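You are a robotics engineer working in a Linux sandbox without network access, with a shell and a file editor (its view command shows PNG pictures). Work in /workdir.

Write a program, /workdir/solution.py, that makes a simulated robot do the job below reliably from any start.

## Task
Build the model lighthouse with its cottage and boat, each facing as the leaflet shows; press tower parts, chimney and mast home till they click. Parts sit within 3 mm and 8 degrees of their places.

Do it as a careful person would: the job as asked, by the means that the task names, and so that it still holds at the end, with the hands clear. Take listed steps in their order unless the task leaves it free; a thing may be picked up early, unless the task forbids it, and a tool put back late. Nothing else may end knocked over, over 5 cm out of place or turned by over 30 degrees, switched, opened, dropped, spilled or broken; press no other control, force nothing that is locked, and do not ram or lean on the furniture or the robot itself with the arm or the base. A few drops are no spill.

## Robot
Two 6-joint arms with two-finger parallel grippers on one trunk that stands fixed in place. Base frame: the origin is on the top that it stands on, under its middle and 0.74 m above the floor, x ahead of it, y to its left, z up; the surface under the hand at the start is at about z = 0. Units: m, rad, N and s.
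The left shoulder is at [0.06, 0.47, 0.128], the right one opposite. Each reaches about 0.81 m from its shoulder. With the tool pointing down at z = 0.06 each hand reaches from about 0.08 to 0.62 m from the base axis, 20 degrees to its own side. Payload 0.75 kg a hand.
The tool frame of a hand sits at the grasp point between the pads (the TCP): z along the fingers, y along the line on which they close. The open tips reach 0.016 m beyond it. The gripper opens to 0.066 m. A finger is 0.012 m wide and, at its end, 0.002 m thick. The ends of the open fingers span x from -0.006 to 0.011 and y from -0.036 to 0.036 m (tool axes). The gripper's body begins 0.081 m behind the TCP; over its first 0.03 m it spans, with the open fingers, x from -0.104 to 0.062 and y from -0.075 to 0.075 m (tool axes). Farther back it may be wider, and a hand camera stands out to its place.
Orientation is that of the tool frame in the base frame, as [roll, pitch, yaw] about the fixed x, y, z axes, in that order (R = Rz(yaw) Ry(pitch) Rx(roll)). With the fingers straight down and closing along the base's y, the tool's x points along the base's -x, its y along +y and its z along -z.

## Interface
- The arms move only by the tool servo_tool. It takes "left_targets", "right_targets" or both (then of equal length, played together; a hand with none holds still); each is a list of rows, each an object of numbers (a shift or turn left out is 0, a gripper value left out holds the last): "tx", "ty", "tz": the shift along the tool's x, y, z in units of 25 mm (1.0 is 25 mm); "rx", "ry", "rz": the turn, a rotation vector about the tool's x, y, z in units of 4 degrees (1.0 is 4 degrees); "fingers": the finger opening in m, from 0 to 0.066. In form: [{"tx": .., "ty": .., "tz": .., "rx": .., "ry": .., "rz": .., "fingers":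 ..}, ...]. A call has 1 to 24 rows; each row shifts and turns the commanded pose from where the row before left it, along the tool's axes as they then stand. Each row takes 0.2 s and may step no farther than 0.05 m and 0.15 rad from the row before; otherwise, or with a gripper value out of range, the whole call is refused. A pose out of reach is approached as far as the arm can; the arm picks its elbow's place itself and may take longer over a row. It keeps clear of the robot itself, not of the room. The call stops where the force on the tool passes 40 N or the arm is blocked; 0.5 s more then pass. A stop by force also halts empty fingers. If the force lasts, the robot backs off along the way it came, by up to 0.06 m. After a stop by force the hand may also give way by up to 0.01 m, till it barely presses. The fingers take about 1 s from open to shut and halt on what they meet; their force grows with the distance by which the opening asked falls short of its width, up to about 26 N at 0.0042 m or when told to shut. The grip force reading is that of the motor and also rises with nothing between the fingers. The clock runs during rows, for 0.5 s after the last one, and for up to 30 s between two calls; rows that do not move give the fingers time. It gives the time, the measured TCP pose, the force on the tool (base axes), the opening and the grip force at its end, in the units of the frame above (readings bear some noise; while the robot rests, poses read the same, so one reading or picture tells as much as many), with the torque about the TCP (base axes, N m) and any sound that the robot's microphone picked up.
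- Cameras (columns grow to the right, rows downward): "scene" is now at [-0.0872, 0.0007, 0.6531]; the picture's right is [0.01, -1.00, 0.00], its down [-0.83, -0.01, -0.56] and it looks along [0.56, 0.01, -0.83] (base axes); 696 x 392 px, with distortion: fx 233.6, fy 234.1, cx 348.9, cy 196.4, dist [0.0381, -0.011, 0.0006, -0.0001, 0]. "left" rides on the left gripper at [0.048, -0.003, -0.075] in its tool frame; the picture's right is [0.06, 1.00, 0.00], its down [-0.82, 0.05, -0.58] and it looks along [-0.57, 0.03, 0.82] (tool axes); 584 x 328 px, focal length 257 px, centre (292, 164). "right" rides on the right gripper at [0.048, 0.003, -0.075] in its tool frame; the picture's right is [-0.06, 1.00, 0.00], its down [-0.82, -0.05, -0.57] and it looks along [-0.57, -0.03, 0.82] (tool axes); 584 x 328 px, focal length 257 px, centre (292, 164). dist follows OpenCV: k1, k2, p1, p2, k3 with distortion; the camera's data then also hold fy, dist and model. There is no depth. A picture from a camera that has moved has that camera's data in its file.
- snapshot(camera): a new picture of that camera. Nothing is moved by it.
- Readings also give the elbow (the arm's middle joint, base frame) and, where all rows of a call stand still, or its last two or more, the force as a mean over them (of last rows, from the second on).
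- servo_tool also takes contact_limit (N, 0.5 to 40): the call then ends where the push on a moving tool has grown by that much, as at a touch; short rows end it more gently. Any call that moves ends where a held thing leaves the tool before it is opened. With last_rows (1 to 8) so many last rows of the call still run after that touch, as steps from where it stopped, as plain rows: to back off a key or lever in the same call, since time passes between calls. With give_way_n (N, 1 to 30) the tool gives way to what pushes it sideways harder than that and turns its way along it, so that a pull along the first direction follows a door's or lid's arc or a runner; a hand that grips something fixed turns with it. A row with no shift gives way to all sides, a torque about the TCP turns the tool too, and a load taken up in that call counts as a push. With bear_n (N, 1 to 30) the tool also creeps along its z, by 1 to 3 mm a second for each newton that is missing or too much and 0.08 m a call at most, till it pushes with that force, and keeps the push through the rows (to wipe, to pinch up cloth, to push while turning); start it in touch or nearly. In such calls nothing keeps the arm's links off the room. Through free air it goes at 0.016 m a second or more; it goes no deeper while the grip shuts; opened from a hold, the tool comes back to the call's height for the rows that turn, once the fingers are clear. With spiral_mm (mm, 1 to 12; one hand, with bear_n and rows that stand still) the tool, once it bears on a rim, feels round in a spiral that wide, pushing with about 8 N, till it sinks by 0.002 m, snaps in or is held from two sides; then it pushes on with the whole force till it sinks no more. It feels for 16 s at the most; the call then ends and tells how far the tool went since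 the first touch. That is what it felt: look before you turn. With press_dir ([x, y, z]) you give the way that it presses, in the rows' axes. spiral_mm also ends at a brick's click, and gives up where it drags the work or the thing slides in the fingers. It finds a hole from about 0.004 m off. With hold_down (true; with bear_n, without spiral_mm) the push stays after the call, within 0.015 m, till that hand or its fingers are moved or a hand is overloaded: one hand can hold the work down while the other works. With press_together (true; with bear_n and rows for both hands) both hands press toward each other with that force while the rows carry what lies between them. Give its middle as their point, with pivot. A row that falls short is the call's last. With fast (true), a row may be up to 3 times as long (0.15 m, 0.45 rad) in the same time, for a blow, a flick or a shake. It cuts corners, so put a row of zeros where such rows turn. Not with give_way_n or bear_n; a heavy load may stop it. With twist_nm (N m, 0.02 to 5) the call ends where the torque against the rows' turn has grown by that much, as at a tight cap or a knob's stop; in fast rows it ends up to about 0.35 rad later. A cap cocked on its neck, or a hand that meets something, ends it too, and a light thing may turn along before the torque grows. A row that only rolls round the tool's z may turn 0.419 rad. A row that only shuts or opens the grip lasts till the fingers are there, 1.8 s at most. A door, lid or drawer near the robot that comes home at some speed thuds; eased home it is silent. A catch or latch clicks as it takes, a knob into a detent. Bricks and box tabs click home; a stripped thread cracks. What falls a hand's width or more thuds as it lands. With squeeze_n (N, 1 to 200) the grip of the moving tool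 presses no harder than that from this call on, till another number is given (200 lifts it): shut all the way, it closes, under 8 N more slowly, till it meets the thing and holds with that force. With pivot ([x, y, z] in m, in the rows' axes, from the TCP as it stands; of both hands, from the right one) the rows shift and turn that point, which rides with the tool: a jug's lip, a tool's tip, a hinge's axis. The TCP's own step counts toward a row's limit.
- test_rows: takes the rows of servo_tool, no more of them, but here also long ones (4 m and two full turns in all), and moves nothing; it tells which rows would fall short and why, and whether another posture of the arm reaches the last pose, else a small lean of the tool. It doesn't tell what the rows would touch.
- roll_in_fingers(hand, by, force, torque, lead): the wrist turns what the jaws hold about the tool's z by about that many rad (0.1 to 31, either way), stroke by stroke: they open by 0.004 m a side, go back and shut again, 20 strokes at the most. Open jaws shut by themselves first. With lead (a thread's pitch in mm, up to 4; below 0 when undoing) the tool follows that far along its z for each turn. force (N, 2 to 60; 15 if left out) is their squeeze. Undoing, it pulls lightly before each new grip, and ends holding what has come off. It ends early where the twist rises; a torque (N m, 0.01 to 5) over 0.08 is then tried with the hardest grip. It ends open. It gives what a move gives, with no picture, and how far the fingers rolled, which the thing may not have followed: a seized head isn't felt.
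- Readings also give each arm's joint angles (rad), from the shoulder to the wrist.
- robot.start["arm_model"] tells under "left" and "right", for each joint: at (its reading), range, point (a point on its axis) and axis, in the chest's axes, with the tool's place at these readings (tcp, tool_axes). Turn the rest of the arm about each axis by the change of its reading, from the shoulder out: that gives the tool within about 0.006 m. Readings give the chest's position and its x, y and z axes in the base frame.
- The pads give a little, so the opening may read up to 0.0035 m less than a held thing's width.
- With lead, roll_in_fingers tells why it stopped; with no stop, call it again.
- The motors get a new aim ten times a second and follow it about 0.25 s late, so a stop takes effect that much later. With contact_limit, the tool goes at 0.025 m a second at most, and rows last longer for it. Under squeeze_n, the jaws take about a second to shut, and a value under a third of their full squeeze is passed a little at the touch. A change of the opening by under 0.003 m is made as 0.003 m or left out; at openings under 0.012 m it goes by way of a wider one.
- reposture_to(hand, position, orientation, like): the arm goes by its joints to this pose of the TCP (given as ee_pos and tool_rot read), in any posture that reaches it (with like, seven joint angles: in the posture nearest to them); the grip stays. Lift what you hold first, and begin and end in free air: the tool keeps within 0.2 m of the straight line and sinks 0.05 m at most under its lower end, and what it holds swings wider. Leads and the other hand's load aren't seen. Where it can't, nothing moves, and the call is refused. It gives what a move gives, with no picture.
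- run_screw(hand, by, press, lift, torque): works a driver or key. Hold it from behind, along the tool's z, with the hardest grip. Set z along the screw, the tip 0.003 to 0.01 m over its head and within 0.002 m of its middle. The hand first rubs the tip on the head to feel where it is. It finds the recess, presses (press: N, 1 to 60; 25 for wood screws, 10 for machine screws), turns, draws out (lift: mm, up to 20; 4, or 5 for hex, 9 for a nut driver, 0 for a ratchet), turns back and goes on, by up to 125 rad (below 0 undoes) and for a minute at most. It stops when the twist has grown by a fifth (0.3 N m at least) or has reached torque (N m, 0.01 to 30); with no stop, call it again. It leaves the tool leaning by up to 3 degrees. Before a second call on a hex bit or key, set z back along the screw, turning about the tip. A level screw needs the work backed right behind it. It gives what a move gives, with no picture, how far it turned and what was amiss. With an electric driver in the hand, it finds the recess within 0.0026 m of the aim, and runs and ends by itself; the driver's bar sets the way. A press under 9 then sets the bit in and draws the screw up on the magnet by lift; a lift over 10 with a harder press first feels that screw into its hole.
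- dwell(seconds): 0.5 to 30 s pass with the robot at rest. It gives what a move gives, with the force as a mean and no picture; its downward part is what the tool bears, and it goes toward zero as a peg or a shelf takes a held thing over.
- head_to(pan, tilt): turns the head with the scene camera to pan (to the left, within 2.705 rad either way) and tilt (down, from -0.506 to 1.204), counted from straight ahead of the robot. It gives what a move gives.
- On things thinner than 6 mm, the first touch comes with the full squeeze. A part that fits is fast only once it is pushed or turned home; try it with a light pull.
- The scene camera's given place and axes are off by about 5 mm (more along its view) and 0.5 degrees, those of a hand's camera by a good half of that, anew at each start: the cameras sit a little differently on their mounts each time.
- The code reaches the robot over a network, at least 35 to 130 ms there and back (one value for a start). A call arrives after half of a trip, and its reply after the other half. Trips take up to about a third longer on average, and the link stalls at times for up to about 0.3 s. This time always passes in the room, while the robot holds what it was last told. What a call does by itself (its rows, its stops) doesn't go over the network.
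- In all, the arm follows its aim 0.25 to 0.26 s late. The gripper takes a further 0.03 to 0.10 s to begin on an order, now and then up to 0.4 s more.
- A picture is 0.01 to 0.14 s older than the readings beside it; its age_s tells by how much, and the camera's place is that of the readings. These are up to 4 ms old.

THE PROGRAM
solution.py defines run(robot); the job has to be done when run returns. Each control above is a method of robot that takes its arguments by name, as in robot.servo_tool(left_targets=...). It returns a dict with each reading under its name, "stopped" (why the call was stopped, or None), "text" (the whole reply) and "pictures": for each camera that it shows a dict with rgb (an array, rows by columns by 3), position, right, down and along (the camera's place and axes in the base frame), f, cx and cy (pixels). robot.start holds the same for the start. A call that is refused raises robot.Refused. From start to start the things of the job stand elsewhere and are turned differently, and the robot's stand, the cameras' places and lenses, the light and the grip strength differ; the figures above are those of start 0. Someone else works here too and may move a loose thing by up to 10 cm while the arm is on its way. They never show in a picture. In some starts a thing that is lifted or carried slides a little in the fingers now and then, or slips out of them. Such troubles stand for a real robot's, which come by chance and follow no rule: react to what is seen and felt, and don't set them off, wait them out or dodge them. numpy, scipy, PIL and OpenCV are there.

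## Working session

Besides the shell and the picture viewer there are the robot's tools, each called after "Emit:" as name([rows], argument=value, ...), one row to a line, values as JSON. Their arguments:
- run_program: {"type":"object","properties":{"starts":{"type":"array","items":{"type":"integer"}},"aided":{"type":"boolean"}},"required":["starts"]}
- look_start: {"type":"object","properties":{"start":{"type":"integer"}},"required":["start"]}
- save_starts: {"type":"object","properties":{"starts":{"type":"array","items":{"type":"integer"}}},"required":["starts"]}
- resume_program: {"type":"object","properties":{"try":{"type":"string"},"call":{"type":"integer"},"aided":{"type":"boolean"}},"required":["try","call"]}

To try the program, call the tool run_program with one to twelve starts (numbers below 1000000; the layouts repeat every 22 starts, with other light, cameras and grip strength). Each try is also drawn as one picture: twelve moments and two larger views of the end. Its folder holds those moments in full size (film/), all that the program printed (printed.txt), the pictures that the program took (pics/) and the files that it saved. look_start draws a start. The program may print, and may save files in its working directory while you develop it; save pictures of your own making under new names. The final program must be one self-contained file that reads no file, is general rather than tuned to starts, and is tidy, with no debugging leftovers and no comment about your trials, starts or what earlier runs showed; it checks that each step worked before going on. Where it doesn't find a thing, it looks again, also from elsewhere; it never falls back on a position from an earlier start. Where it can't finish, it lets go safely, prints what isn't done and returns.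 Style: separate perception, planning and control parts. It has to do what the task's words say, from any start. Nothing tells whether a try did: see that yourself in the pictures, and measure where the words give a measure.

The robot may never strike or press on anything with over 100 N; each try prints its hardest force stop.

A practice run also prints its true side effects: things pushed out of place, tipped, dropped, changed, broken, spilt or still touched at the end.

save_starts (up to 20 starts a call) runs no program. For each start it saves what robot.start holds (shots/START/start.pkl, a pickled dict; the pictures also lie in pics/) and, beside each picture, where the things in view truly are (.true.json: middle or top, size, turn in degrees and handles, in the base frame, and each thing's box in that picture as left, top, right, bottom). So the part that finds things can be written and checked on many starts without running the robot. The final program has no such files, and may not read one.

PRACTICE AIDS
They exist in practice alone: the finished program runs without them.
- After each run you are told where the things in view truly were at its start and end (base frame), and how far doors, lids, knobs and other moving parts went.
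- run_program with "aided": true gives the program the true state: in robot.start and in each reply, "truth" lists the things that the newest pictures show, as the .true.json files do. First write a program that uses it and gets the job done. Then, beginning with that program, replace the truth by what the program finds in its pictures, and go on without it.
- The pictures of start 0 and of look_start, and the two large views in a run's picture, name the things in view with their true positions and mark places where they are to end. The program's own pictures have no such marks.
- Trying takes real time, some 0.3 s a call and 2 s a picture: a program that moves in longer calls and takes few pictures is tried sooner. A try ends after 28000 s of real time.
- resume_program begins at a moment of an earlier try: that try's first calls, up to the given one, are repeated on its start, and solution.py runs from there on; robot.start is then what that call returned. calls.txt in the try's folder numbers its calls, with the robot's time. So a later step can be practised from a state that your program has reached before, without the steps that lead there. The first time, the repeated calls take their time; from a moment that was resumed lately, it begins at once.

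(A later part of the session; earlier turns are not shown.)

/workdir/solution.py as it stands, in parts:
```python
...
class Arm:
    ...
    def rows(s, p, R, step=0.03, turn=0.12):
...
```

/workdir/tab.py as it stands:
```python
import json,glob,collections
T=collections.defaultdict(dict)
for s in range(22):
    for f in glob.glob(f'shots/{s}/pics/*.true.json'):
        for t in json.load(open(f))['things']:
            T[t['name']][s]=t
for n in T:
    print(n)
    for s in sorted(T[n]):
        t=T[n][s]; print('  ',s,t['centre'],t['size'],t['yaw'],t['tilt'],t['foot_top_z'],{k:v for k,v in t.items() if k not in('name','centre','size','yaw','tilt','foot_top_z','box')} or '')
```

Emit:
run_program(starts=[0], aided=true)

```text
start 0: the program ran to its end; ended at 17 s after 15 calls; force stops 0; side effects: lighthouse leaflet is still touched; picture: runs/004_start0/film.png
truly, at the start (base frame, m): model island middle [0.52, -0.01, 0.02], turned 90.0 degrees; model beacon middle [0.637, -0.3, 0.02], turned 91.0 degrees; model cottage middle [0.396, 0.059, 0.018], turned -36.0 degrees; cottage roof middle [0.422, 0.295, 0.023], turned -12.0 degrees; model fishing boat middle [0.528, 0.366, 0.018], turned -128.0 degrees; wheelhouse middle [0.603, 0.241, 0.014], turned -98.0 degrees; tower foot middle [0.441, -0.23, 0.028], turned 76.0 degrees; wide red tower ring middle [0.538, -0.384, 0.026], turned 91.0 degrees; wide white tower ring middle [0.631, -0.223, 0.026], turned 91.0 degrees; narrow red tower ring middle [0.532, -0.299, 0.026], turned 91.0 degrees; narrow white tower ring middle [0.638, -0.378, 0.026], turned 91.0 degrees; tower gallery middle [0.438, -0.385, 0.015], turned 91.0 degrees; lantern glass middle [0.437, -0.305, 0.023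], turned 91.0 degrees; lantern dome middle [0.536, -0.219, 0.024], turned 91.0 degrees; model chimney middle [0.684, 0.086, 0.007], turned -141.0 degrees; model mast middle [0.627, 0.204, 0.036], turned 89.0 degrees
truly, at the end (base frame, m): model island middle [0.52, -0.01, 0.02], turned 90.0 degrees; model beacon middle [0.637, -0.3, 0.02], turned 91.0 degrees; model cottage middle [0.396, 0.059, 0.018], turned -36.0 degrees; cottage roof middle [0.422, 0.295, 0.023], turned -12.0 degrees; model fishing boat middle [0.528, 0.366, 0.018], turned -128.0 degrees; wheelhouse middle [0.603, 0.241, 0.014], turned -98.0 degrees; tower foot middle [0.441, -0.23, 0.028], turned 76.0 degrees; wide red tower ring middle [0.538, -0.384, 0.026], turned 91.0 degrees; wide white tower ring middle [0.631, -0.223, 0.026], turned 91.0 degrees; narrow red tower ring middle [0.532, -0.299, 0.026], turned 91.0 degrees; narrow white tower ring middle [0.638, -0.378, 0.026], turned 91.0 degrees; tower gallery middle [0.438, -0.385, 0.015], turned 91.0 degrees; lantern glass middle [0.437, -0.305, 0.023], turned 91.0 degrees; lantern dome middle [0.536, -0.219, 0.024], turned 91.0 degrees; model mast middle [0.627, 0.204, 0.036], turned 89.0 degrees; lighthouse leaflet middle [0.229, -0.111, 0.133], turned 94.0 degrees
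Refused', '_answer', '_n', 'start']
dict_keys(['stopped', 'text', 'time', 'left_ee_pos', 'left_tool_rot', 'left_contact_force', 'left_wrist_torque', 'left_opening', 'left_finger_force', 'left_joint angles', 'left_elbow', 'right_ee_pos', 'right_tool_rot', 'right_contact_force', 'right_wrist_torque', 'right_opening', 'right_finger_force', 'right_joint angles', 'right_elbow', 'chest position', 'chest axes', 'head pan, tilt', 'truth', 'pictures', 'arm_model'])
left cmd [0.45 0.3  0.25] err [  2.2   2.1 -10.4] [0.09 1.43 0.2 ] None [0.4, 0.257, 0.0, 1.194, 0.009, 1.716, 0.405] [0.2, -0.3, -6.4] []
time: 2.4
left_ee_pos: [0.4522, 0.3021, 0.2396]
left_tool_rot: [3.14, -0.025, -3.138]
left_contact_force: [0.2, -0.3, -6.4]
left_wrist_torque: [-0.05, -0.26, 0.03]
left_opening: 0.066
left_finger_force: 0.1
left_joint angles: [0.4, 0.257, 0.0, 1.194, 0.009, 1.716, 0.405]
left_elbow: [0.1829, 0.4182, 0.4032]
right_ee_pos: [0.3603, -0.2108, 0.2178]
right_tool_rot: [-3.128, -0.007, -3.138]
right_contact_force: [-0.5, 0.3, 0.1]
right_wrist_torque: [0.07, 0.04, 0.02]
right_opening: 0.066
right_finger_force: 0.1
right_joint angles: [0.716, 0.136, 0.0, 1.433, -0.005, 1.587, 0.71]
right_elbow: [0.1349, -0.4051, 0.4171]
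left joints allow a turn about the tool's z of: [3.316, -2.618]
chest position: [0.0, 0.0001, 0.1282]
chest axes: [[1.0, 0.0, 0.0], [0.0, 1.0, 0.0], [0.0, 0.0, 1.0]]
head pan, tilt: [0.01, 0.981]
taken dict_keys(['stopped', 'text', 'taken', 'truth', 'pictures'])
right cmd [ 0.45 -0.2   0.25] err [ 0.4 -0.9  0.8] [ 0.09 -0.17  0.02] None [0.604, 0.449, 0.0, 0.859, 0.0, 1.831, 0.602] [-11.7, -8.5, -6.2] []
right cmd [ 0.45 -0.2   0.25] err [ 0.1 -0.6 -2. ] [-0.11  0.49 -0.41] None [0.604, 0.457, 0.0, 0.855, 0.003, 1.84, -0.962] [-10.2, -6.0, -7.3] []
right cmd [ 0.45 -0.2   0.25] err [ 0.1  0.4 -0.2] [0.1  0.28 0.03] None [0.604, 0.457, 0.0, 0.848, 0.005, 1.838, -2.519] [3.2, 3.0, 3.1] []
right cmd [ 0.42 -0.13  0.2 ] err [0.8 1.  1.3] [ 0.31 -0.22  0.34] None [0.689, 0.737, 0.0, 0.548, 0.19, 2.044, -2.372] [-14.6, -12.7, -7.4] []
right cmd [ 0.4  -0.25  0.17] err [ 1.1  4.6 -5.6] [-0.18  0.82 -0.03] None [0.515, 0.342, 0.0, 1.344, 0.138, 1.696, -2.606] [12.0, 8.0, 2.1] []
right cmd [ 0.4  -0.15  0.17] err [ 0.3 -1.   1.6] [ 0.08 -0.28  0.06] None [0.682, 0.534, 0.0, 1.005, 0.169, 1.796, -2.423] [-11.1, -8.9, -3.3] []
right cmd [ 0.4  -0.05  0.17] err [  2.4 -23.4   0.7] [ 0.02 -0.39 -0.21] None [0.789, 0.937, 0.0, 0.271, 0.213, 2.101, -2.241] [1.6, 0.8, 2.2] []
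```

```bash
cd /workdir; ls -R runs/004_start0; cat runs/004_start0/calls.txt | cut -c1-300; head -c 400 runs/004_start0/printed.txt
```

```text
runs/004_start0:
calls.txt
film
film.png
pics
printed.txt
solution.py

runs/004_start0/film:
00_0s.png
01_0s.png
02_7s.png
03_7s.png
04_7s.png
05_14s.png
06_14s.png
07_17s.png
08_17s.png
09_17s.png
10_17s.png
11_17s.png

runs/004_start0/pics:
000_left.json
000_left.png
000_right.json
000_right.png
000_scene.json
000_scene.png
002_left.json
002_left.png
007_right.json
007_right.png
009_right.json
009_right.png
012_right.json
012_right.png
014_right.json
014_right.png
016_right.json
016_right.png
017_scene.json
017_scene.png
1 2.4 s servo_tool
2 2.5 s snapshot
3 3.8 s servo_tool
4 7.2 s servo_tool
5 10.4 s servo_tool
6 10.5 s snapshot
7 11.9 s servo_tool
8 12.0 s snapshot
9 13.6 s servo_tool
10 13.7 s snapshot
11 15.0 s servo_tool
12 15.1 s snapshot
13 16.5 s servo_tool
14 16.6 s snapshot
15 16.7 s snapshot
/workdir/runs/004_start0 ['Refused', '_answer', '_n', 'start']
dict_keys(['stopped', 'text', 'time', 'left_ee_pos', 'left_tool_rot', 'left_contact_force', 'left_wrist_torque', 'left_opening', 'left_finger_force', 'left_joint angles', 'left_elbow', 'right_ee_pos', 'right_tool_rot', 'right_contact_force', 'right_wrist_torque', 'right_opening', 'right_finger_force', 'right_joint angles', 'right_elbow
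```

View /workdir/runs/004_start0/film.png

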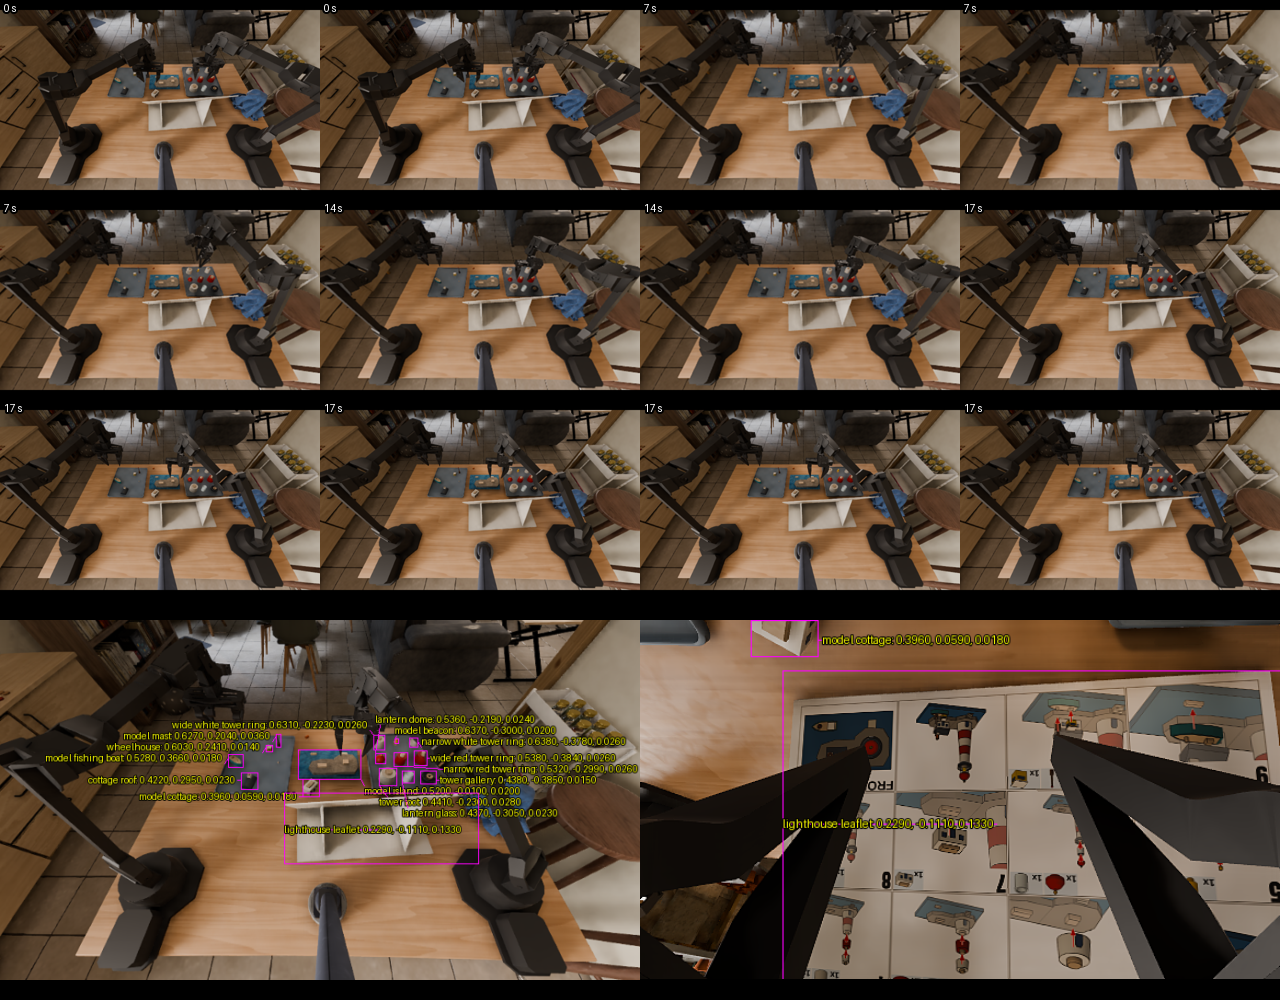

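```bash
cd /workdir; cat > up.py <<'E'
import cv2,sys,numpy as np
# usage: up.py scale cols [r] files...
a=sys.argv[1:]; s=float(a[0]); c=int(a[1]); a=a[2:]; rot=False
if a[0]=='r': rot=True; a=a[1:]
ims=[]
for f in a:
    crop=None
    if ':' in f: f,crop=f.split(':'); crop=[int(x) for x in crop.split(',')]
    im=cv2.imread(f)
    if crop: im=im[crop[1]:crop[3],crop[0]:crop[2]]
    if rot: im=im[::-1,::-1]
    ims.append(cv2.resize(im,None,fx=s,fy=s,interpolation=cv2.INTER_CUBIC if s>1 else cv2.INTER_AREA))
H=max(i.shape[0] for i in ims);W=max(i.shape[1] for i in ims)
ims=[np.pad(i,((0,H-i.shape[0]),(0,W-i.shape[1]),(0,0))) for i in ims]
while len(ims)%c: ims.append(ims[0]*0)
cv2.imwrite('/workdir/pics/a.png',np.vstack([np.hstack(ims[i:i+c]) for i in range(0,len(ims),c)]))
E
cd runs/004_start0/pics; python3 /workdir/up.py 1.6 2 r 009_right.png 012_right.png 014_right.png 016_right.png
```

```text
(no output)
```

View /workdir/pics/a.png

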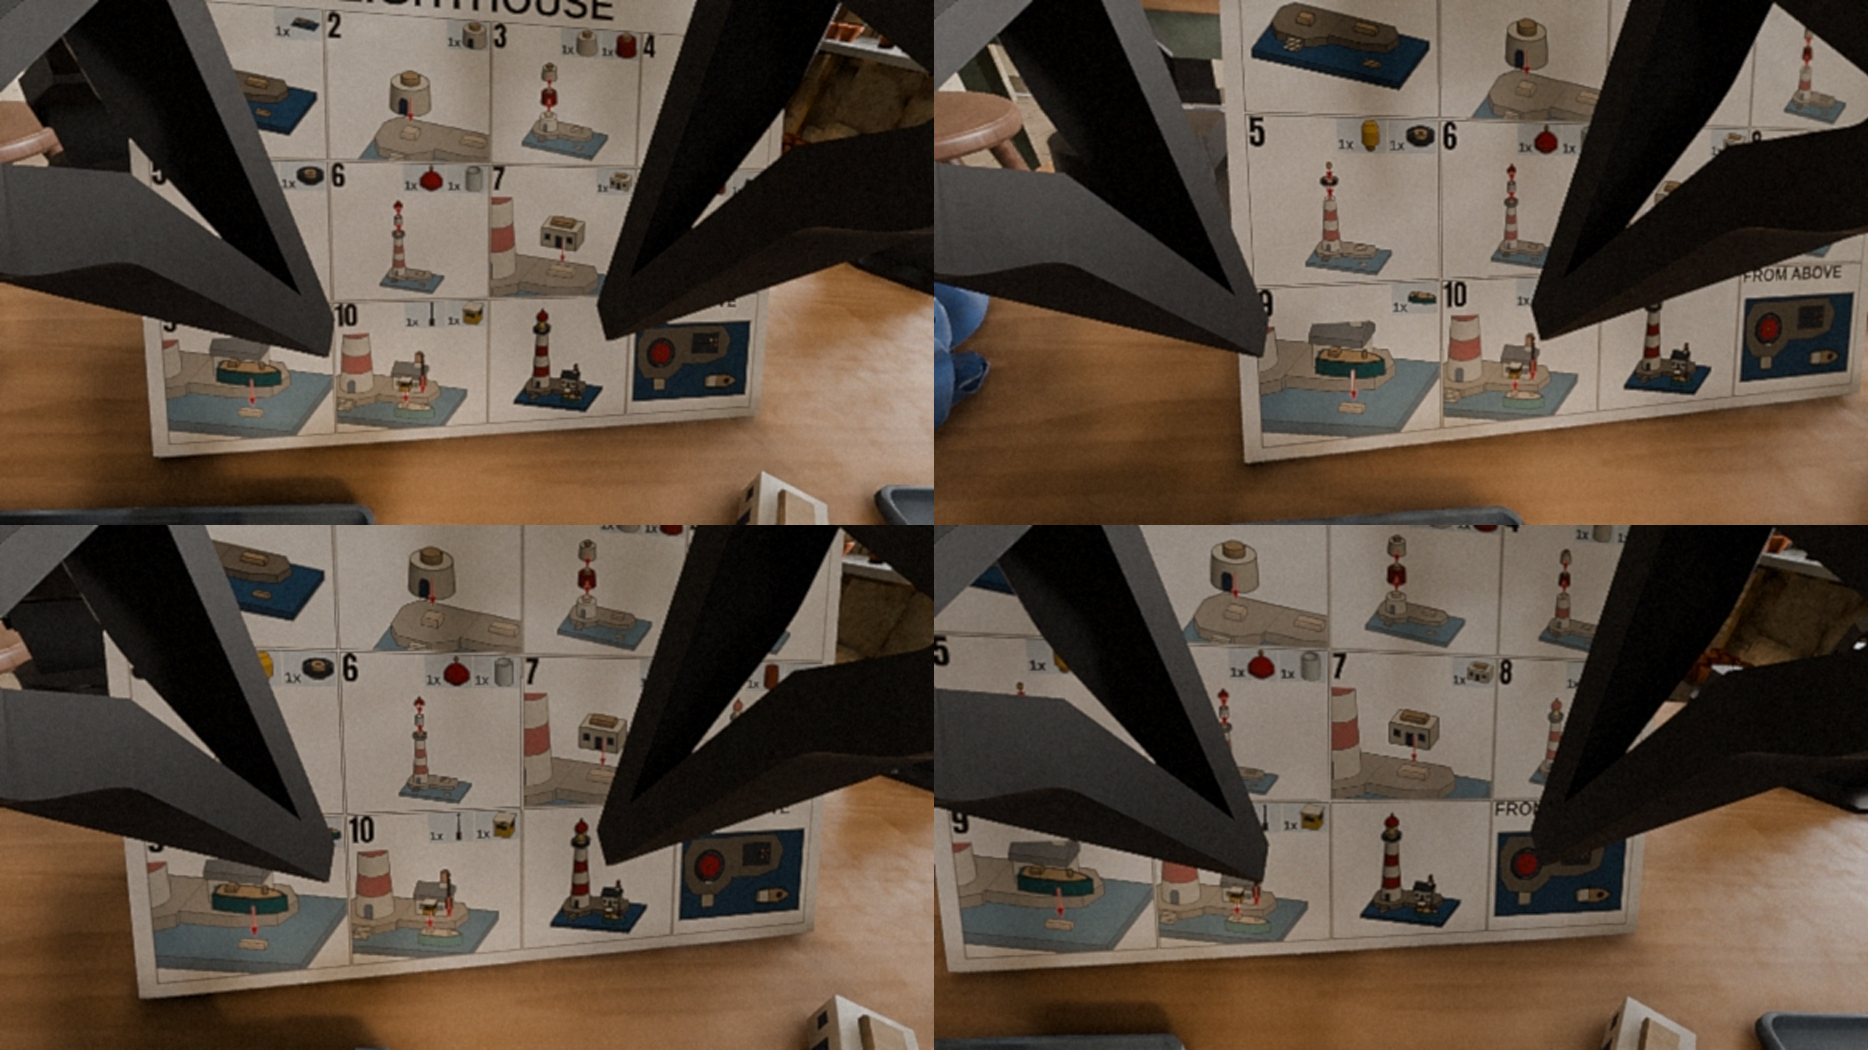

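```bash
mkdir -p /workdir/dev; cd /workdir
cat > dev/ex.py <<'E'
"""exploration helpers"""
import numpy as np, os, sys, time, pickle
from scipy.spatial.transform import Rotation as Rot
np.set_printoptions(suppress=True, precision=4, linewidth=160)
def rx(a): c,s=np.cos(a),np.sin(a); return np.array([[1,0,0],[0,c,-s],[0,s,c]])
def ry(a): c,s=np.cos(a),np.sin(a); return np.array([[c,0,s],[0,1,0],[-s,0,c]])
def rz(a): c,s=np.cos(a),np.sin(a); return np.array([[c,-s,0],[s,c,0],[0,0,1]])
D=np.radians
L1=np.hypot(.05955,.3); OFF=np.arctan2(.05955,.3); L2=.3; L3=.1997
SH={'left':np.array([.06,.47,.128]),'right':np.array([.06,-.47,.128])}
SG={'left':-1,'right':1}
LO=np.array([-3.054,-1.815,.035,-3.054,-1.8326,-3.054]); HI=np.array([3.054,1.2217,3.1067,3.054,2.199,3.054])
def fk(h,q,full=False):
    s=SG[h]; R=rz(s*q[0])@ry(q[1]); e=SH[h]+R@np.array([.05955,0,.3]); R=R@ry(q[2]); w=e+R[:,2]*L2
    R=R@rz(s*q[3])@ry(q[4])@rz(s*q[5]); p=w+R[:,2]*L3
    return (p,R,e,w) if full else (p,R)
def ik(h,p,R):
    s=SG[h]; w=p-R[:,2]*L3-SH[h]; a=np.arctan2(w[1],w[0]); r=np.hypot(w[0],w[1]); d=np.linalg.norm(w)
    c=(d*d-L1*L1-L2*L2)/(2*L1*L2)
    if c>1: return None
    b=np.arccos(c); q1=np.arctan2(r,w[2])-np.arctan2(L2*np.sin(b),L1+L2*np.cos(b))-OFF; q2=b+OFF
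    M=(rz(a)@ry(q1+q2)).T@R
    return np.array([s*a,q1,q2,s*np.arctan2(M[1,2],M[0,2]),np.arccos(np.clip(M[2,2],-1,1)),s*np.arctan2(M[2,1],-M[2,0])])
def pose(r,h): return np.array(r[h+'_ee_pos']), Rot.from_euler('xyz', r[h+'_tool_rot']).as_matrix()
def joints(r,h): return np.delete(np.array(r[h+'_joint angles']),2)
def tool(yaw,lean=0.,roll=0.):
    """lean>0: fingers point outward along heading yaw"""
    return rz(D(yaw))@ry(-D(lean))@np.diag([-1.,1,-1])@rz(D(roll))
def look(h,target,yaw,lean,dist,roll=0.):
    R=tool(yaw,lean,roll); cam=np.array([.048,0,-.075]); al=np.array([-.57,0,.82])
    al=np.array([-.35,0,.937])
    return np.array(target)-R@(cam+al*dist),R
LOG=[]
def save(): pickle.dump(LOG,open('log.pkl','wb'))
class Arm:
    def __init__(s,robot,h):
        s.robot,s.h=robot,h; s.p,s.R=pose(robot.start,h); s.last=robot.start; s.quiet=False
    def row(s,p,R):
        t=s.R.T@(p-s.p)/.025; w=np.degrees(Rot.from_matrix(s.R.T@R).as_rotvec())/4; s.p,s.R=p,R
        return {k:float(v) for k,v in zip(('tx','ty','tz','rx','ry','rz'),np.r_[t,w])}
    def send(s,rows,**kw):
        for i in range(0,len(rows),24):
            r=s.robot.servo_tool(**{s.h+'_targets':rows[i:i+24]},**kw); s.last=r
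            LOG.append(dict(kind='move',hand=s.h,cmd=(s.p,s.R),r=r))
            if r['stopped']: break
        q,Q=pose(r,s.h)
        if not s.quiet or r['stopped']:
            print(s.h[0],np.round(s.p,3),'err',np.round((q-s.p)*1000,1),np.round(np.degrees(Rot.from_matrix(Q@s.R.T).as_rotvec()),1),r['stopped'] or '',np.round(joints(r,s.h),2),r[s.h+'_contact_force'],r[s.h+'_opening'])
        return r
    def line(s,p,R=None,step=.03,turn=.12,hold=0,**kw):
        p=np.array(p,float); R=s.R if R is None else R
        p0,R0=s.p,s.R; rv=Rot.from_matrix(R0.T@R).as_rotvec()
        n=int(max(1,np.ceil(np.linalg.norm(p-p0)/step),np.ceil(np.linalg.norm(rv)/turn)))
        return s.send([s.row(p0+(p-p0)*(i+1)/n,R0@Rot.from_rotvec(rv*(i+1)/n).as_matrix()) for i in range(n)]+[{}]*hold,**kw)
    def go(s,p,R,lift=0.0):
        q0=ik(s.h,s.p,s.R); q1=ik(s.h,np.array(p,float),R)
        if q1 is None or (q1<LO).any() or (q1>HI).any(): print('unreachable',s.h,p,q1); return None
        n=1
        while True:
            P=[fk(s.h,q0+(q1-q0)*i/n) for i in range(n+1)]
            if all(np.linalg.norm(a[0]-b[0])<.035 and Rot.from_matrix(a[1].T@b[1]).magnitude()<.14 for a,b in zip(P,P[1:])): break
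            n+=1
        return s.send([s.row(*x) for x in P[1:]])
    def grip(s,w,**kw): return s.send([{'fingers':float(w)},{}],**kw)
    def snap(s,tag='',cam=None):
        r=s.robot.snapshot(camera=cam or s.h); LOG.append(dict(kind='snap',hand=s.h,cam=cam or s.h,tag=tag,r=r,last=s.last)); return r
E
python3 - <<'E'
import sys; sys.path.insert(0,'dev')
from ex import *
import json
d=pickle.load(open('shots/0/start.pkl','rb'))
for h in SH:
    q=np.delete(np.array(d['arm_model'][h]['at']),2); p,R=fk(h,q); print(p,d[h+'_ee_pos'],R-np.array(d['arm_model'][h]['tool_axes']).T, ik(h,p,R)-q)
for s in range(24):
    T={}
    for c in('scene','left','right'):
        for t in json.load(open(f'shots/{s}/pics/000_{c}.true.json'))['things']: T[t['name']]=t
    d=pickle.load(open(f'shots/{s}/start.pkl','rb'))
    print(s,[ (n,T[n]['centre'],T[n]['yaw']) for n in T if s>19 and n in('model island','model chimney','model cottage') or 'leaf' in n], d['left_ee_pos'],d['right_ee_pos'],d['head pan, tilt'],d['chest position'])
E
```

```text
[0.3419 0.085  0.2168] [0.3419, 0.085, 0.2168] [[-0.      0.0007 -0.0007]
 [ 0.0006 -0.      0.    ]
 [ 0.0008 -0.0001  0.0001]] [-0.  0. -0.  0.  0. -0.]
[ 0.36   -0.2106  0.2177] [0.3601, -0.2106, 0.2178] [[-0.     -0.0007 -0.0007]
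 [-0.0007  0.      0.0001]
 [ 0.0008  0.0001  0.    ]] [ 0.  0.  0. -0. -0.  0.]
0 [] [0.3419, 0.085, 0.2168] [0.3601, -0.2106, 0.2178] [0.01, 0.981] [0.0, 0.0001, 0.1282]
1 [] [0.3355, 0.108, 0.2171] [0.3593, -0.2115, 0.2175] [-0.077, 0.696] [-0.0, -0.0, 0.128]
2 [] [0.3507, 0.0392, 0.2156] [0.2776, -0.2196, 0.2961] [0.133, 0.897] [0.0, -0.0, 0.128]
3 [] [0.3364, 0.1038, 0.217] [0.2962, -0.7455, 0.2091] [-0.185, 0.761] [-0.0, -0.0, 0.128]
4 [] [0.3483, 0.0521, 0.217] [0.3686, -0.289, 0.2192] [-0.11, 0.71] [0.0, -0.0001, 0.1281]
5 [] [0.342, 0.0837, 0.2166] [0.3019, -0.7402, 0.2088] [-0.164, 0.737] [-0.0001, -0.0001, 0.1278]
6 [] [0.3107, 0.1683, 0.2794] [0.3323, -0.1167, 0.2598] [-0.073, 0.78] [0.0001, -0.0, 0.1281]
7 [] [0.3325, 0.1161, 0.2175] [0.3025, -0.7408, 0.2318] [0.035, 0.901] [-0.0, 0.0001, 0.1282]
8 [] [0.3425, 0.0812, 0.2172] [0.2849, -0.7549, 0.2108] [0.164, 0.885] [0.0001, -0.0001, 0.1281]
9 [] [0.3358, 0.1069, 0.2577] [0.3203, -0.1478, 0.2183] [-0.133, 0.63] [-0.0, -0.0001, 0.1281]
10 [] [0.3405, 0.0899, 0.2164] [0.3034, -0.7415, 0.2672] [0.065, 0.803] [-0.0002, -0.0, 0.1281]
11 [] [0.342, 0.0824, 0.216] [0.2996, -0.7439, 0.2475] [-0.244, 0.979] [0.0, 0.0, 0.1281]
12 [] [0.3388, 0.0945, 0.2166] [0.3174, -0.1534, 0.217] [0.066, 0.895] [-0.0, -0.0002, 0.1279]
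13 [] [0.3417, 0.0857, 0.2169] [0.3725, -0.1851, 0.2185] [-0.133, 0.902] [-0.0001, -0.0, 0.128]
14 [] [0.3263, 0.1339, 0.263] [0.2372, -0.6693, 0.2841] [-0.103, 0.812] [-0.0, -0.0003, 0.128]
15 [] [0.3441, 0.0738, 0.2167] [0.2852, -0.7569, 0.2763] [0.101, 0.841] [0.0001, 0.0001, 0.1279]
16 [] [0.3462, 0.0632, 0.2157] [0.3664, -0.198, 0.217] [-0.216, 0.82] [-0.0002, 0.0, 0.1278]
17 [] [0.3505, 0.0358, 0.2169] [0.3455, -0.3025, 0.2854] [-0.229, 0.752] [0.0, -0.0, 0.128]
18 [] [0.3269, 0.1313, 0.2176] [0.3195, -0.1494, 0.2521] [0.318, 0.997] [0.0, -0.0001, 0.1281]
19 [] [0.3299, 0.1239, 0.2171] [0.3042, -0.1787, 0.2953] [-0.192, 0.826] [0.0001, -0.0001, 0.1281]
20 [('model island', [0.526, -0.002, 0.02], 12.0), ('model cottage', [0.42, 0.143, 0.018], -27.0), ('model chimney', [0.571, 0.161, 0.007], 46.0)] [0.3297, 0.1232, 0.2185] [0.3176, -0.7254, 0.2098] [0.073, 0.719] [0.0, 0.0, 0.128]
21 [('model island', [0.494, 0.003, 0.02], 94.0), ('model cottage', [0.653, 0.105, 0.018], -36.0), ('model chimney', [0.678, 0.037, 0.007], -176.0)] [0.3305, 0.1204, 0.2494] [0.3665, -0.1976, 0.2178] [-0.051, 0.88] [0.0, -0.0, 0.1282]
22 [('model island', [0.52, -0.01, 0.02], 90.0), ('model cottage', [0.396, 0.059, 0.018], -36.0), ('model chimney', [0.684, 0.086, 0.007], -141.0)] [0.3448, 0.0725, 0.2165] [0.3188, -0.1503, 0.2179] [-0.246, 0.831] [-0.0001, -0.0, 0.128]
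23 [('model island', [0.506, 0.002, 0.02], 94.0), ('model cottage', [0.587, 0.195, 0.022], -168.0), ('model chimney', [0.393, 0.086, 0.007], 103.0)] [0.3398, 0.0931, 0.2169] [0.3497, -0.2278, 0.2435] [0.168, 0.86] [-0.0, -0.0001, 0.1281]
```

```bash
cd /workdir; python3 up.py 1.5 4 $(for s in 2 4 6 8 9 13 15 17 18 19 20 21; do echo shots/$s/pics/000_scene.png:200,60,520,300; done)
```

```text
(no output)
```

View /workdir/pics/a.png

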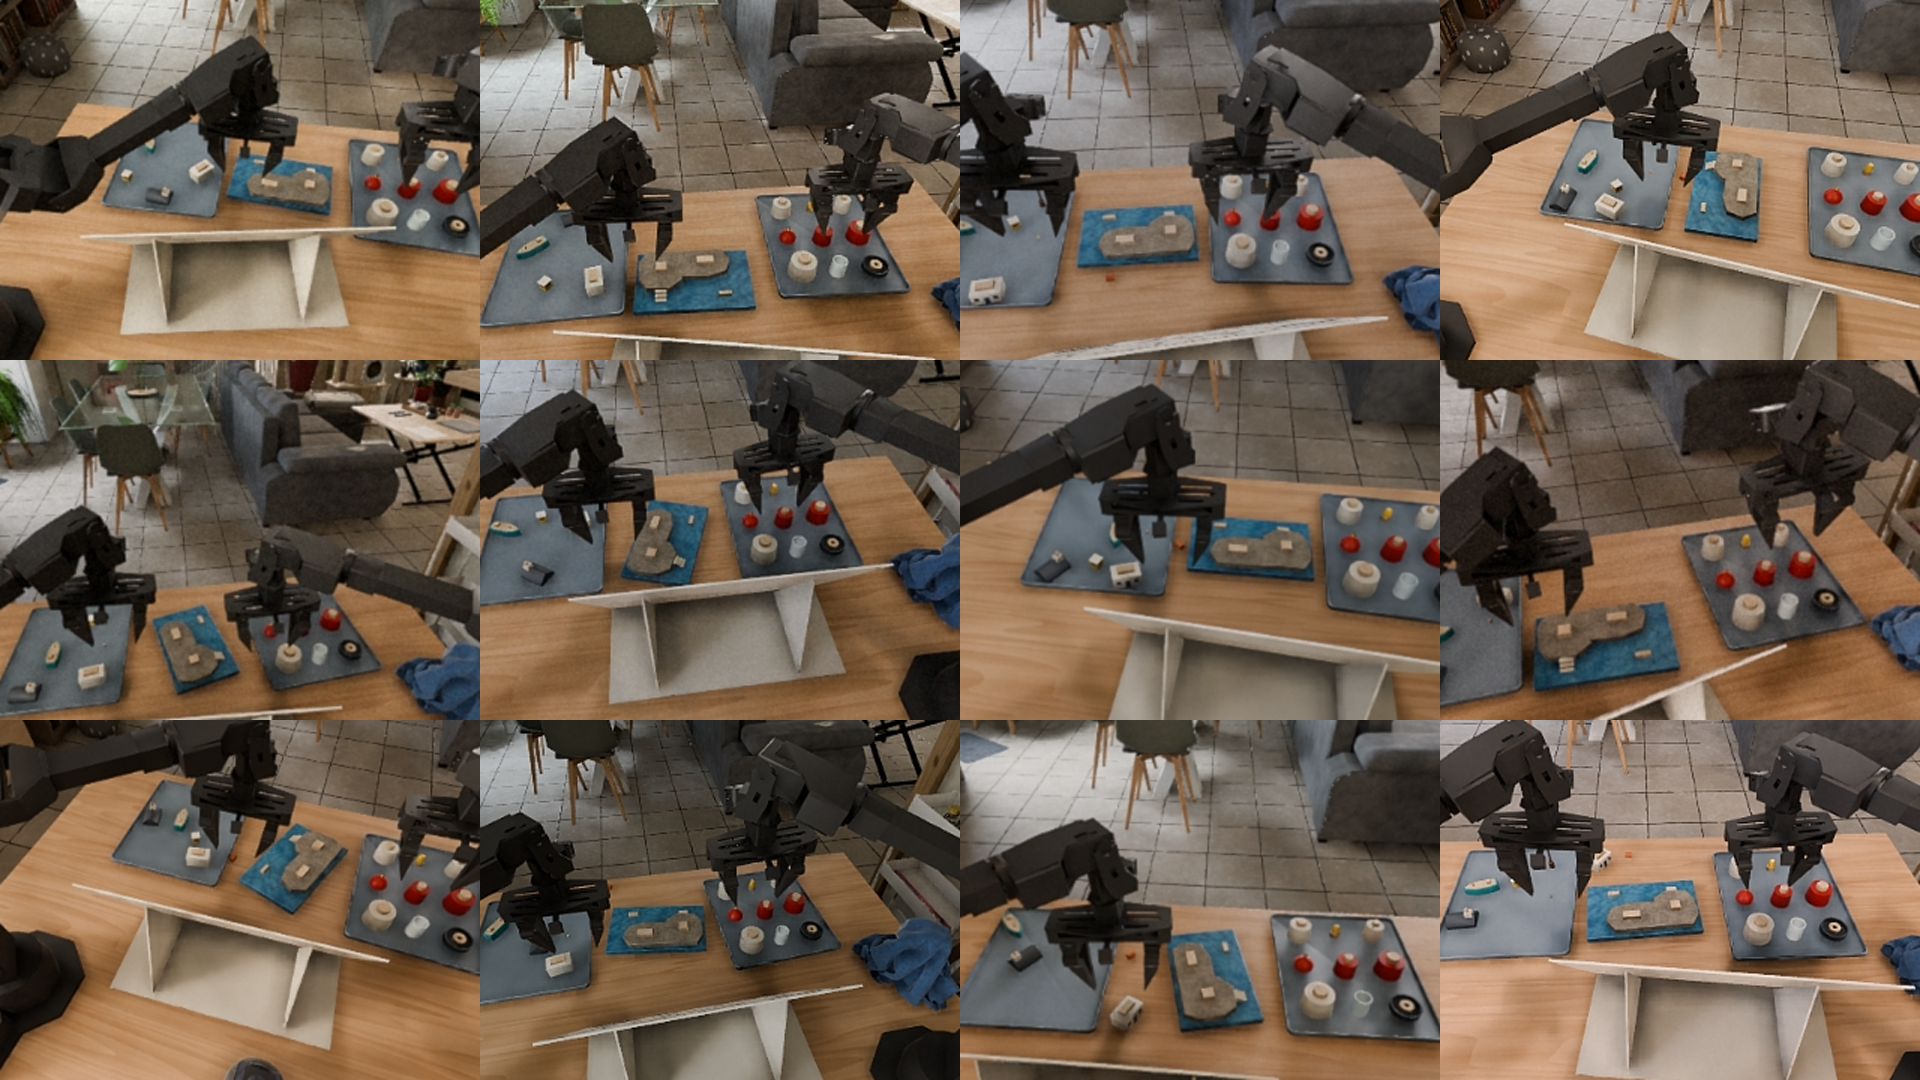

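```bash
cd /workdir; cat > solution.py <<'E'
import sys; sys.path.insert(0,'/workdir/dev')
from ex import *
def run(robot):
    T={t['name']:t for t in robot.start['truth']}
    L,R=Arm(robot,'left'),Arm(robot,'right')
    def az(h,p): return np.degrees(np.arctan2(p[1]-SH[h][1],p[0]-SH[h][0]))
    def view(A,name,dy,lean,dist,roll=0,p=None):
        p=np.array(T[name]['centre'] if p is None else p)
        if A.go(*look(A.h,p,az(A.h,p)+dy,lean,dist,roll)) is not None: A.snap(name); print(name,len([l for l in LOG if l['kind']=='snap']))
    R.line([.42,-.33,.2])
    L.line([.40,.1,.22])
    L.go([.38,.08,.12],tool(179,-5)); L.snap('leaflet')
    L.go([.36,.06,.09],tool(179,-5)); L.snap('leaflet')
    L.go([.37,0.0,.10],tool(179,-15)); L.snap('leaflet')
    L.go([.40,.1,.2],tool(179,0))
    L.go([.40,.1,.2],tool(-40,0))
    for n,vs in [('model cottage',[(0,0,.16,0),(0,30,.14,0),(60,30,.14,0),(90,30,.14,0)]),
                 ('cottage roof',[(0,-20,.15,0),(0,30,.13,0),(80,35,.13,0),(-80,35,.13,0)]),
                 ('model fishing boat',[(0,-20,.15,0),(0,25,.14,0),(65,35,.14,0),(-50,35,.14,0)]),
                 ('wheelhouse',[(0,10,.14,0),(40,35,.13,0)]),
                 ('model mast',[(0,35,.17,0)]),
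                 ('model chimney',[(0,42,.15,0)])]:
        for v in vs:
            view(L,n,*v); L.line(L.p-L.R[:,2]*.03)
    L.go([.42,.2,.2],tool(-40,20))
    view(L,'model island',0,10,.22); view(L,'model island',0,30,.16,p=[.52,.04,.03]); view(L,'model island',0,30,.14,p=[.57,.06,.02])
    view(L,'model island',0,35,.16,p=[.52,-.06,.03])
    L.go([.42,.25,.2],tool(-40,20))
    for n,vs in [('tower foot',[(0,0,.17,0),(0,20,.16,0),(170,20,.16,0),(80,20,.16,0)]),('tower gallery',[(0,-15,.16,0),(0,30,.14,0)]),('lantern glass',[(0,-15,.16,0),(0,30,.15,0)]),
                 ('wide red tower ring',[(0,30,.17,0)]),('narrow red tower ring',[(0,30,.17,0)]),('lantern dome',[(0,30,.16,0)]),('wide white tower ring',[(0,35,.17,0)]),('model beacon',[(0,30,.15,0)]),('narrow white tower ring',[(0,35,.17,0)])]:
        for v in vs:
            view(R,n,*v); R.line(R.p-R.R[:,2]*.03)
    view(R,'model island',0,35,.2,p=[.54,-.06,.03])
    R.go([.55,-.08,.25],tool(60,60)); L.go([.56,.1,.25],tool(-80,60)); L.snap('hand'); R.snap('hand'); R.snap('scene','scene')
    R.go([.55,-.08,.25],tool(60,60,90)); L.snap('hand');  R.snap('scene','scene')
    save()
E
```

```text
(no output)
```

Emit:
run_program(starts=[0], aided=true)

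```text
start 0: the program ran to its end; ended at 135 s after 119 calls; force stops 0; side effects: none; picture: runs/005_start0/film.png
truly, at the start (base frame, m): model island middle [0.52, -0.01, 0.02], turned 90.0 degrees; model beacon middle [0.637, -0.3, 0.02], turned 91.0 degrees; model cottage middle [0.396, 0.059, 0.018], turned -36.0 degrees; cottage roof middle [0.422, 0.295, 0.023], turned -12.0 degrees; model fishing boat middle [0.528, 0.366, 0.018], turned -128.0 degrees; wheelhouse middle [0.603, 0.241, 0.014], turned -98.0 degrees; tower foot middle [0.441, -0.23, 0.028], turned 76.0 degrees; wide red tower ring middle [0.538, -0.384, 0.026], turned 91.0 degrees; wide white tower ring middle [0.631, -0.223, 0.026], turned 91.0 degrees; narrow red tower ring middle [0.532, -0.299, 0.026], turned 91.0 degrees; narrow white tower ring middle [0.638, -0.378, 0.026], turned 91.0 degrees; tower gallery middle [0.438, -0.385, 0.015], turned 91.0 degrees; lantern glass middle [0.437, -0.305, 0.023], turned 91.0 degrees; lantern dome middle [0.536, -0.219, 0.024], turned 91.0 degrees; model chimney middle [0.684, 0.086, 0.007], turned -141.0 degrees; model mast middle [0.627, 0.204, 0.036], turned 89.0 degrees
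truly, at the end (base frame, m): model island middle [0.52, -0.01, 0.02], turned 90.0 degrees; model beacon middle [0.637, -0.3, 0.02], turned 91.0 degrees; model cottage middle [0.396, 0.059, 0.018], turned -36.0 degrees; cottage roof middle [0.423, 0.294, 0.023], turned -14.0 degrees; model fishing boat middle [0.528, 0.366, 0.018], turned -128.0 degrees; wheelhouse middle [0.578, 0.195, 0.014], turned -104.0 degrees; tower foot middle [0.441, -0.23, 0.028], turned 76.0 degrees; wide red tower ring middle [0.538, -0.384, 0.026], turned 91.0 degrees; wide white tower ring middle [0.631, -0.223, 0.026], turned 91.0 degrees; narrow red tower ring middle [0.532, -0.299, 0.026], turned 91.0 degrees; narrow white tower ring middle [0.638, -0.378, 0.026], turned 91.0 degrees; tower gallery middle [0.438, -0.385, 0.015], turned 91.0 degrees; lantern glass middle [0.437, -0.305, 0.023], turned 91.0 degrees; lantern dome middle [0.536, -0.219, 0.024], turned 91.0 degrees; model chimney middle [0.684, 0.086, 0.007], turned -141.0 degrees; model mast middle [0.627, 0.204, 0.036], turned 89.0 degrees
0.126] err [-2.1  1.6  0.7] [0.5 0.1 0.2]  [ 0.41  0.46  1.29  0.01  1.66 -0.  ] [-10.5, -4.9, -2.4] 0.066
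r [ 0.403 -0.32   0.078] err [ 0.5  2.7 -2.1] [0.1 0.9 0. ]  [ 0.42 -0.06  2.28  0.01  0.41 -0.01] [8.3, 4.1, -1.9] 0.066
lantern glass 30
r [ 0.39  -0.326  0.103] err [ 1.2  3.8 -1.2] [0.2 0.4 0.2]  [ 0.42 -0.17  2.29  0.01  0.5  -0.  ] [6.7, 3.6, -3.5] 0.066
r [ 0.487 -0.393  0.093] err [-1.5  1.5  1.9] [0.8 0.1 0.3]  [ 0.18  0.06  2.06  0.03  0.5  -0.03] [-7.1, -1.5, -0.8] 0.066
wide red tower ring 31
r [ 0.472 -0.396  0.119] err [ 1.9  2.2 -5. ] [0.7 0.5 0.4]  [ 0.18 -0.01  2.06  0.03  0.57 -0.03] [9.6, 1.8, -3.4] 0.066
r [ 0.483 -0.317  0.093] err [-3.4  1.8  0.8] [ 0.4  0.5 -0. ]  [ 0.35  0.1   2.    0.01  0.52 -0.  ] [-6.7, -3.4, -0.2] 0.066
narrow red tower ring 32
r [ 0.469 -0.322  0.119] err [ 0.3  3.8 -3.5] [ 0.4  0.5 -0. ]  [0.35 0.04 2.   0.01 0.58 0.  ] [8.6, 2.4, -1.8] 0.066
r [ 0.497 -0.24   0.085] err [-4.6 -3.3  1.6] [0.1 0.5 0.1]  [ 0.48  0.23  1.84  0.02  0.55 -0.02] [-7.4, -3.9, 0.6] 0.066
lantern dome 33
r [ 0.483 -0.247  0.111] err [-0.1 -0.1 -4.3] [ 0.1  0.8 -0.1]  [ 0.48  0.18  1.85  0.01  0.6  -0.01] [9.5, 4.1, -2.2] 0.066
r [ 0.578 -0.246  0.088] err [-8.8 -1.1 -2.3] [-0.   0.9  0.2]  [ 0.41  0.4   1.61  0.01  0.53 -0.01] [-8.3, -4.4, 1.8] 0.066
wide white tower ring 34
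r [ 0.562 -0.253  0.113] err [ -1.4   2.5 -11.1] [-0.1  1.   0.2]  [ 0.41  0.36  1.63  0.01  0.56 -0.01] [11.4, 5.1, -3.0] 0.066
r [ 0.602 -0.31   0.075] err [-4.9  1.  -1.4] [0.3 0.3 0.1]  [ 0.29  0.46  1.53  0.01  0.63 -0.  ] [-11.1, -2.2, -0.6] 0.066
model beacon 35
r [ 0.587 -0.315  0.1  ] err [  0.6   2.3 -11.1] [0.  1.1 0.1]  [ 0.29  0.42  1.54  0.01  0.68 -0.  ] [12.4, 3.4, -3.3] 0.066
r [ 0.581 -0.387  0.088] err [ -0.2   3.9 -11. ] [0.5 1.6 0.2]  [ 0.16  0.34  1.74  0.02  0.48 -0.01] [13.2, 1.4, -3.1] 0.066
narrow white tower ring 36
r [ 0.564 -0.39   0.113] err [ 1.7  5.2 -8.1] [0.6 1.  0.4]  [ 0.16  0.25  1.78  0.02  0.51 -0.01] [10.9, 3.1, -2.4] 0.066
r [ 0.477 -0.114  0.109] err [-3.1  0.8  1.3] [ 0.2 -0.1  0. ]  [ 0.71  0.34  1.63 -0.    0.56  0.  ] [-7.7, -6.2, -1.1] 0.066
model island 37
r [ 0.55 -0.08  0.25] err [-3.9  0.8 -1.9] [-0.2  0.3 -0.3]  [ 0.54  0.39  1.3   0.78  0.63 -0.95] [-10.8, -5.1, -3.3] 0.066
l [0.56 0.1  0.25] err [-3.7  1.2 -1.2] [0.4 0.5 0.1]  [ 0.4   0.55  1.03  0.96  1.08 -1.25] [-13.8, 5.0, -3.1] 0.066
r [ 0.55 -0.08  0.25] err [-1.6  0.9 -0.2] [-0.1 -0.1  0.4]  [0.54 0.4  1.28 0.8  0.64 0.61] [-10.3, -5.2, -1.5] 0.066
```

```bash
cd /workdir/runs/005_start0/pics; ls *.png | tail -n +4 | tr '\n' ' '; F=($(ls *.png | tail -n +4)); python3 /workdir/up.py 1.6 2 r ${F[@]:0:4}
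```

```text
005_left.png 007_left.png 009_left.png 014_left.png 017_left.png 021_left.png 024_left.png 028_left.png 031_left.png 035_left.png 040_left.png 044_left.png 047_left.png 051_left.png 055_left.png 058_left.png 062_left.png 065_left.png 069_left.png 074_left.png 076_left.png 078_left.png 082_right.png 085_right.png 089_right.png 092_right.png 096_right.png 099_right.png 103_right.png 106_right.png 109_right.png 113_right.png 116_right.png 119_right.png 123_right.png 126_right.png 130_right.png 133_left.png 134_right.png 135_scene.png 137_left.png 138_scene.png 
```

View /workdir/pics/a.png

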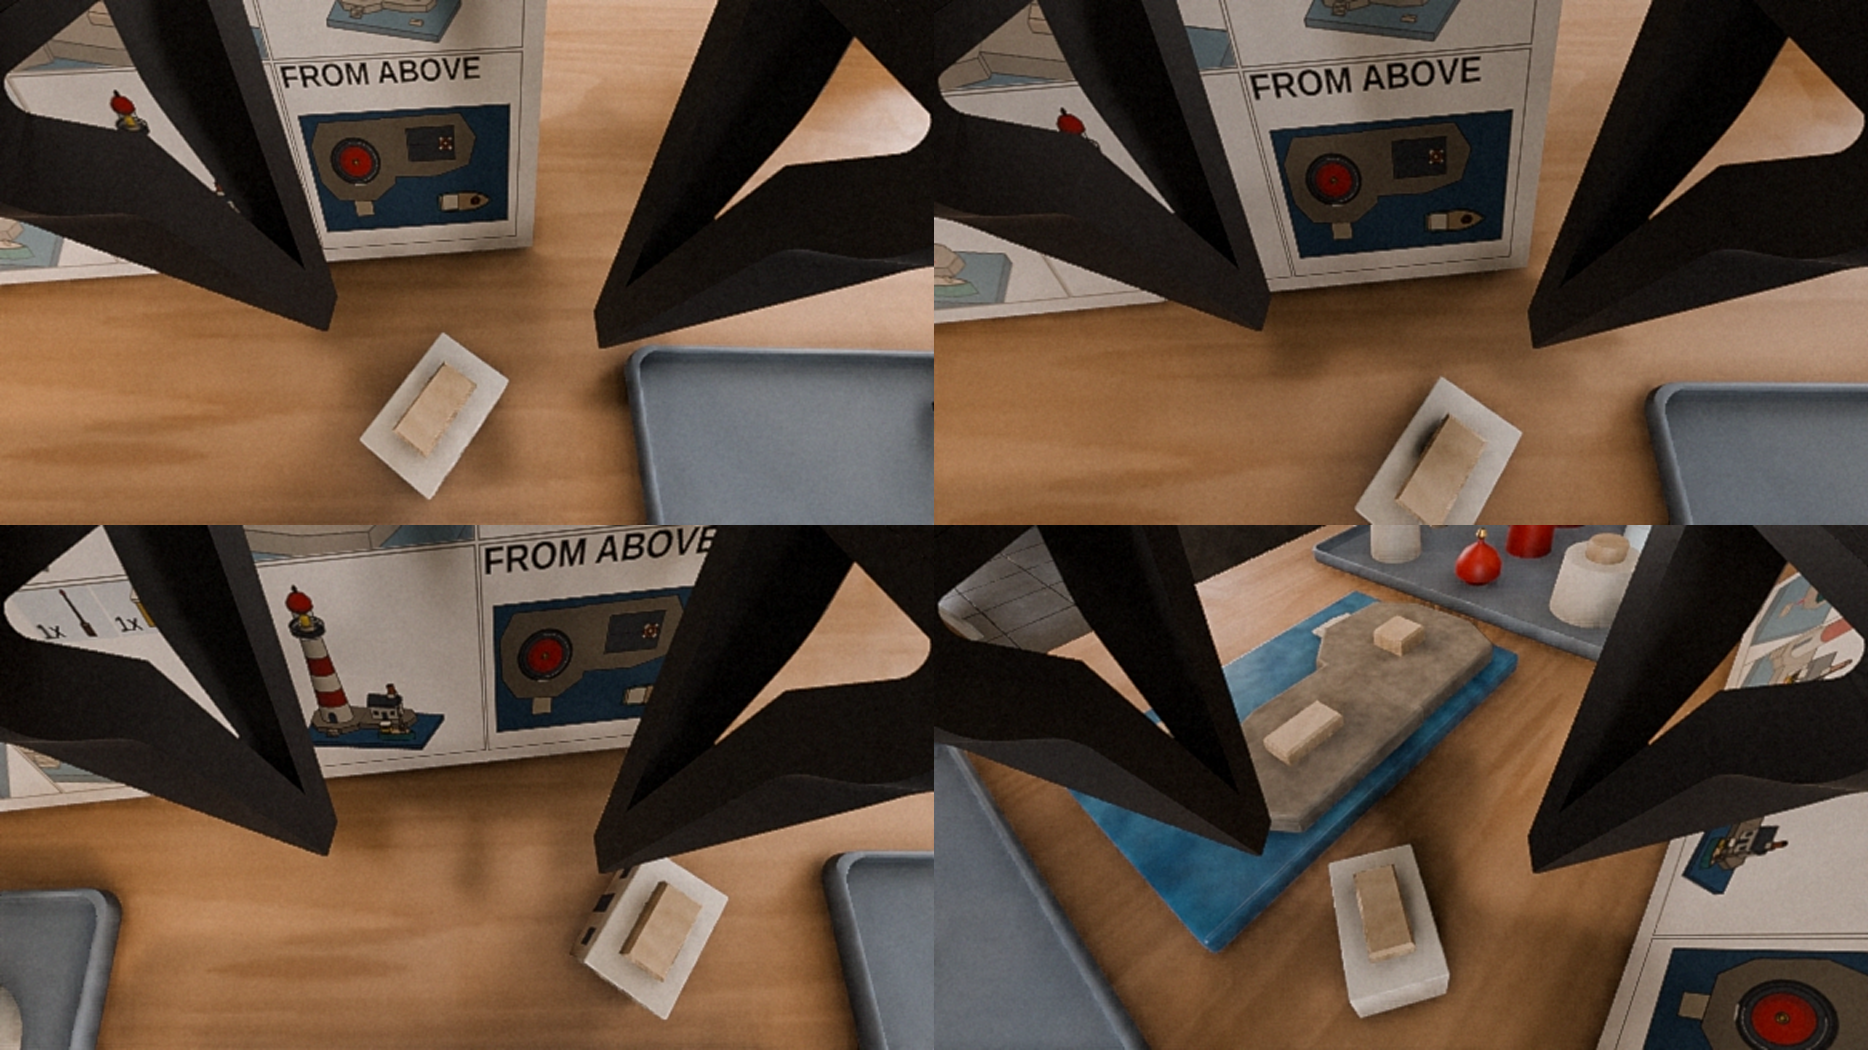

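```bash
cd /workdir/runs/005_start0/pics; F=($(ls *.png | tail -n +4)); python3 /workdir/up.py 2.4 4 r $(for f in ${F[@]:4:12}; do echo $f:195,150,395,300; done)
```

```text
(no output)
```

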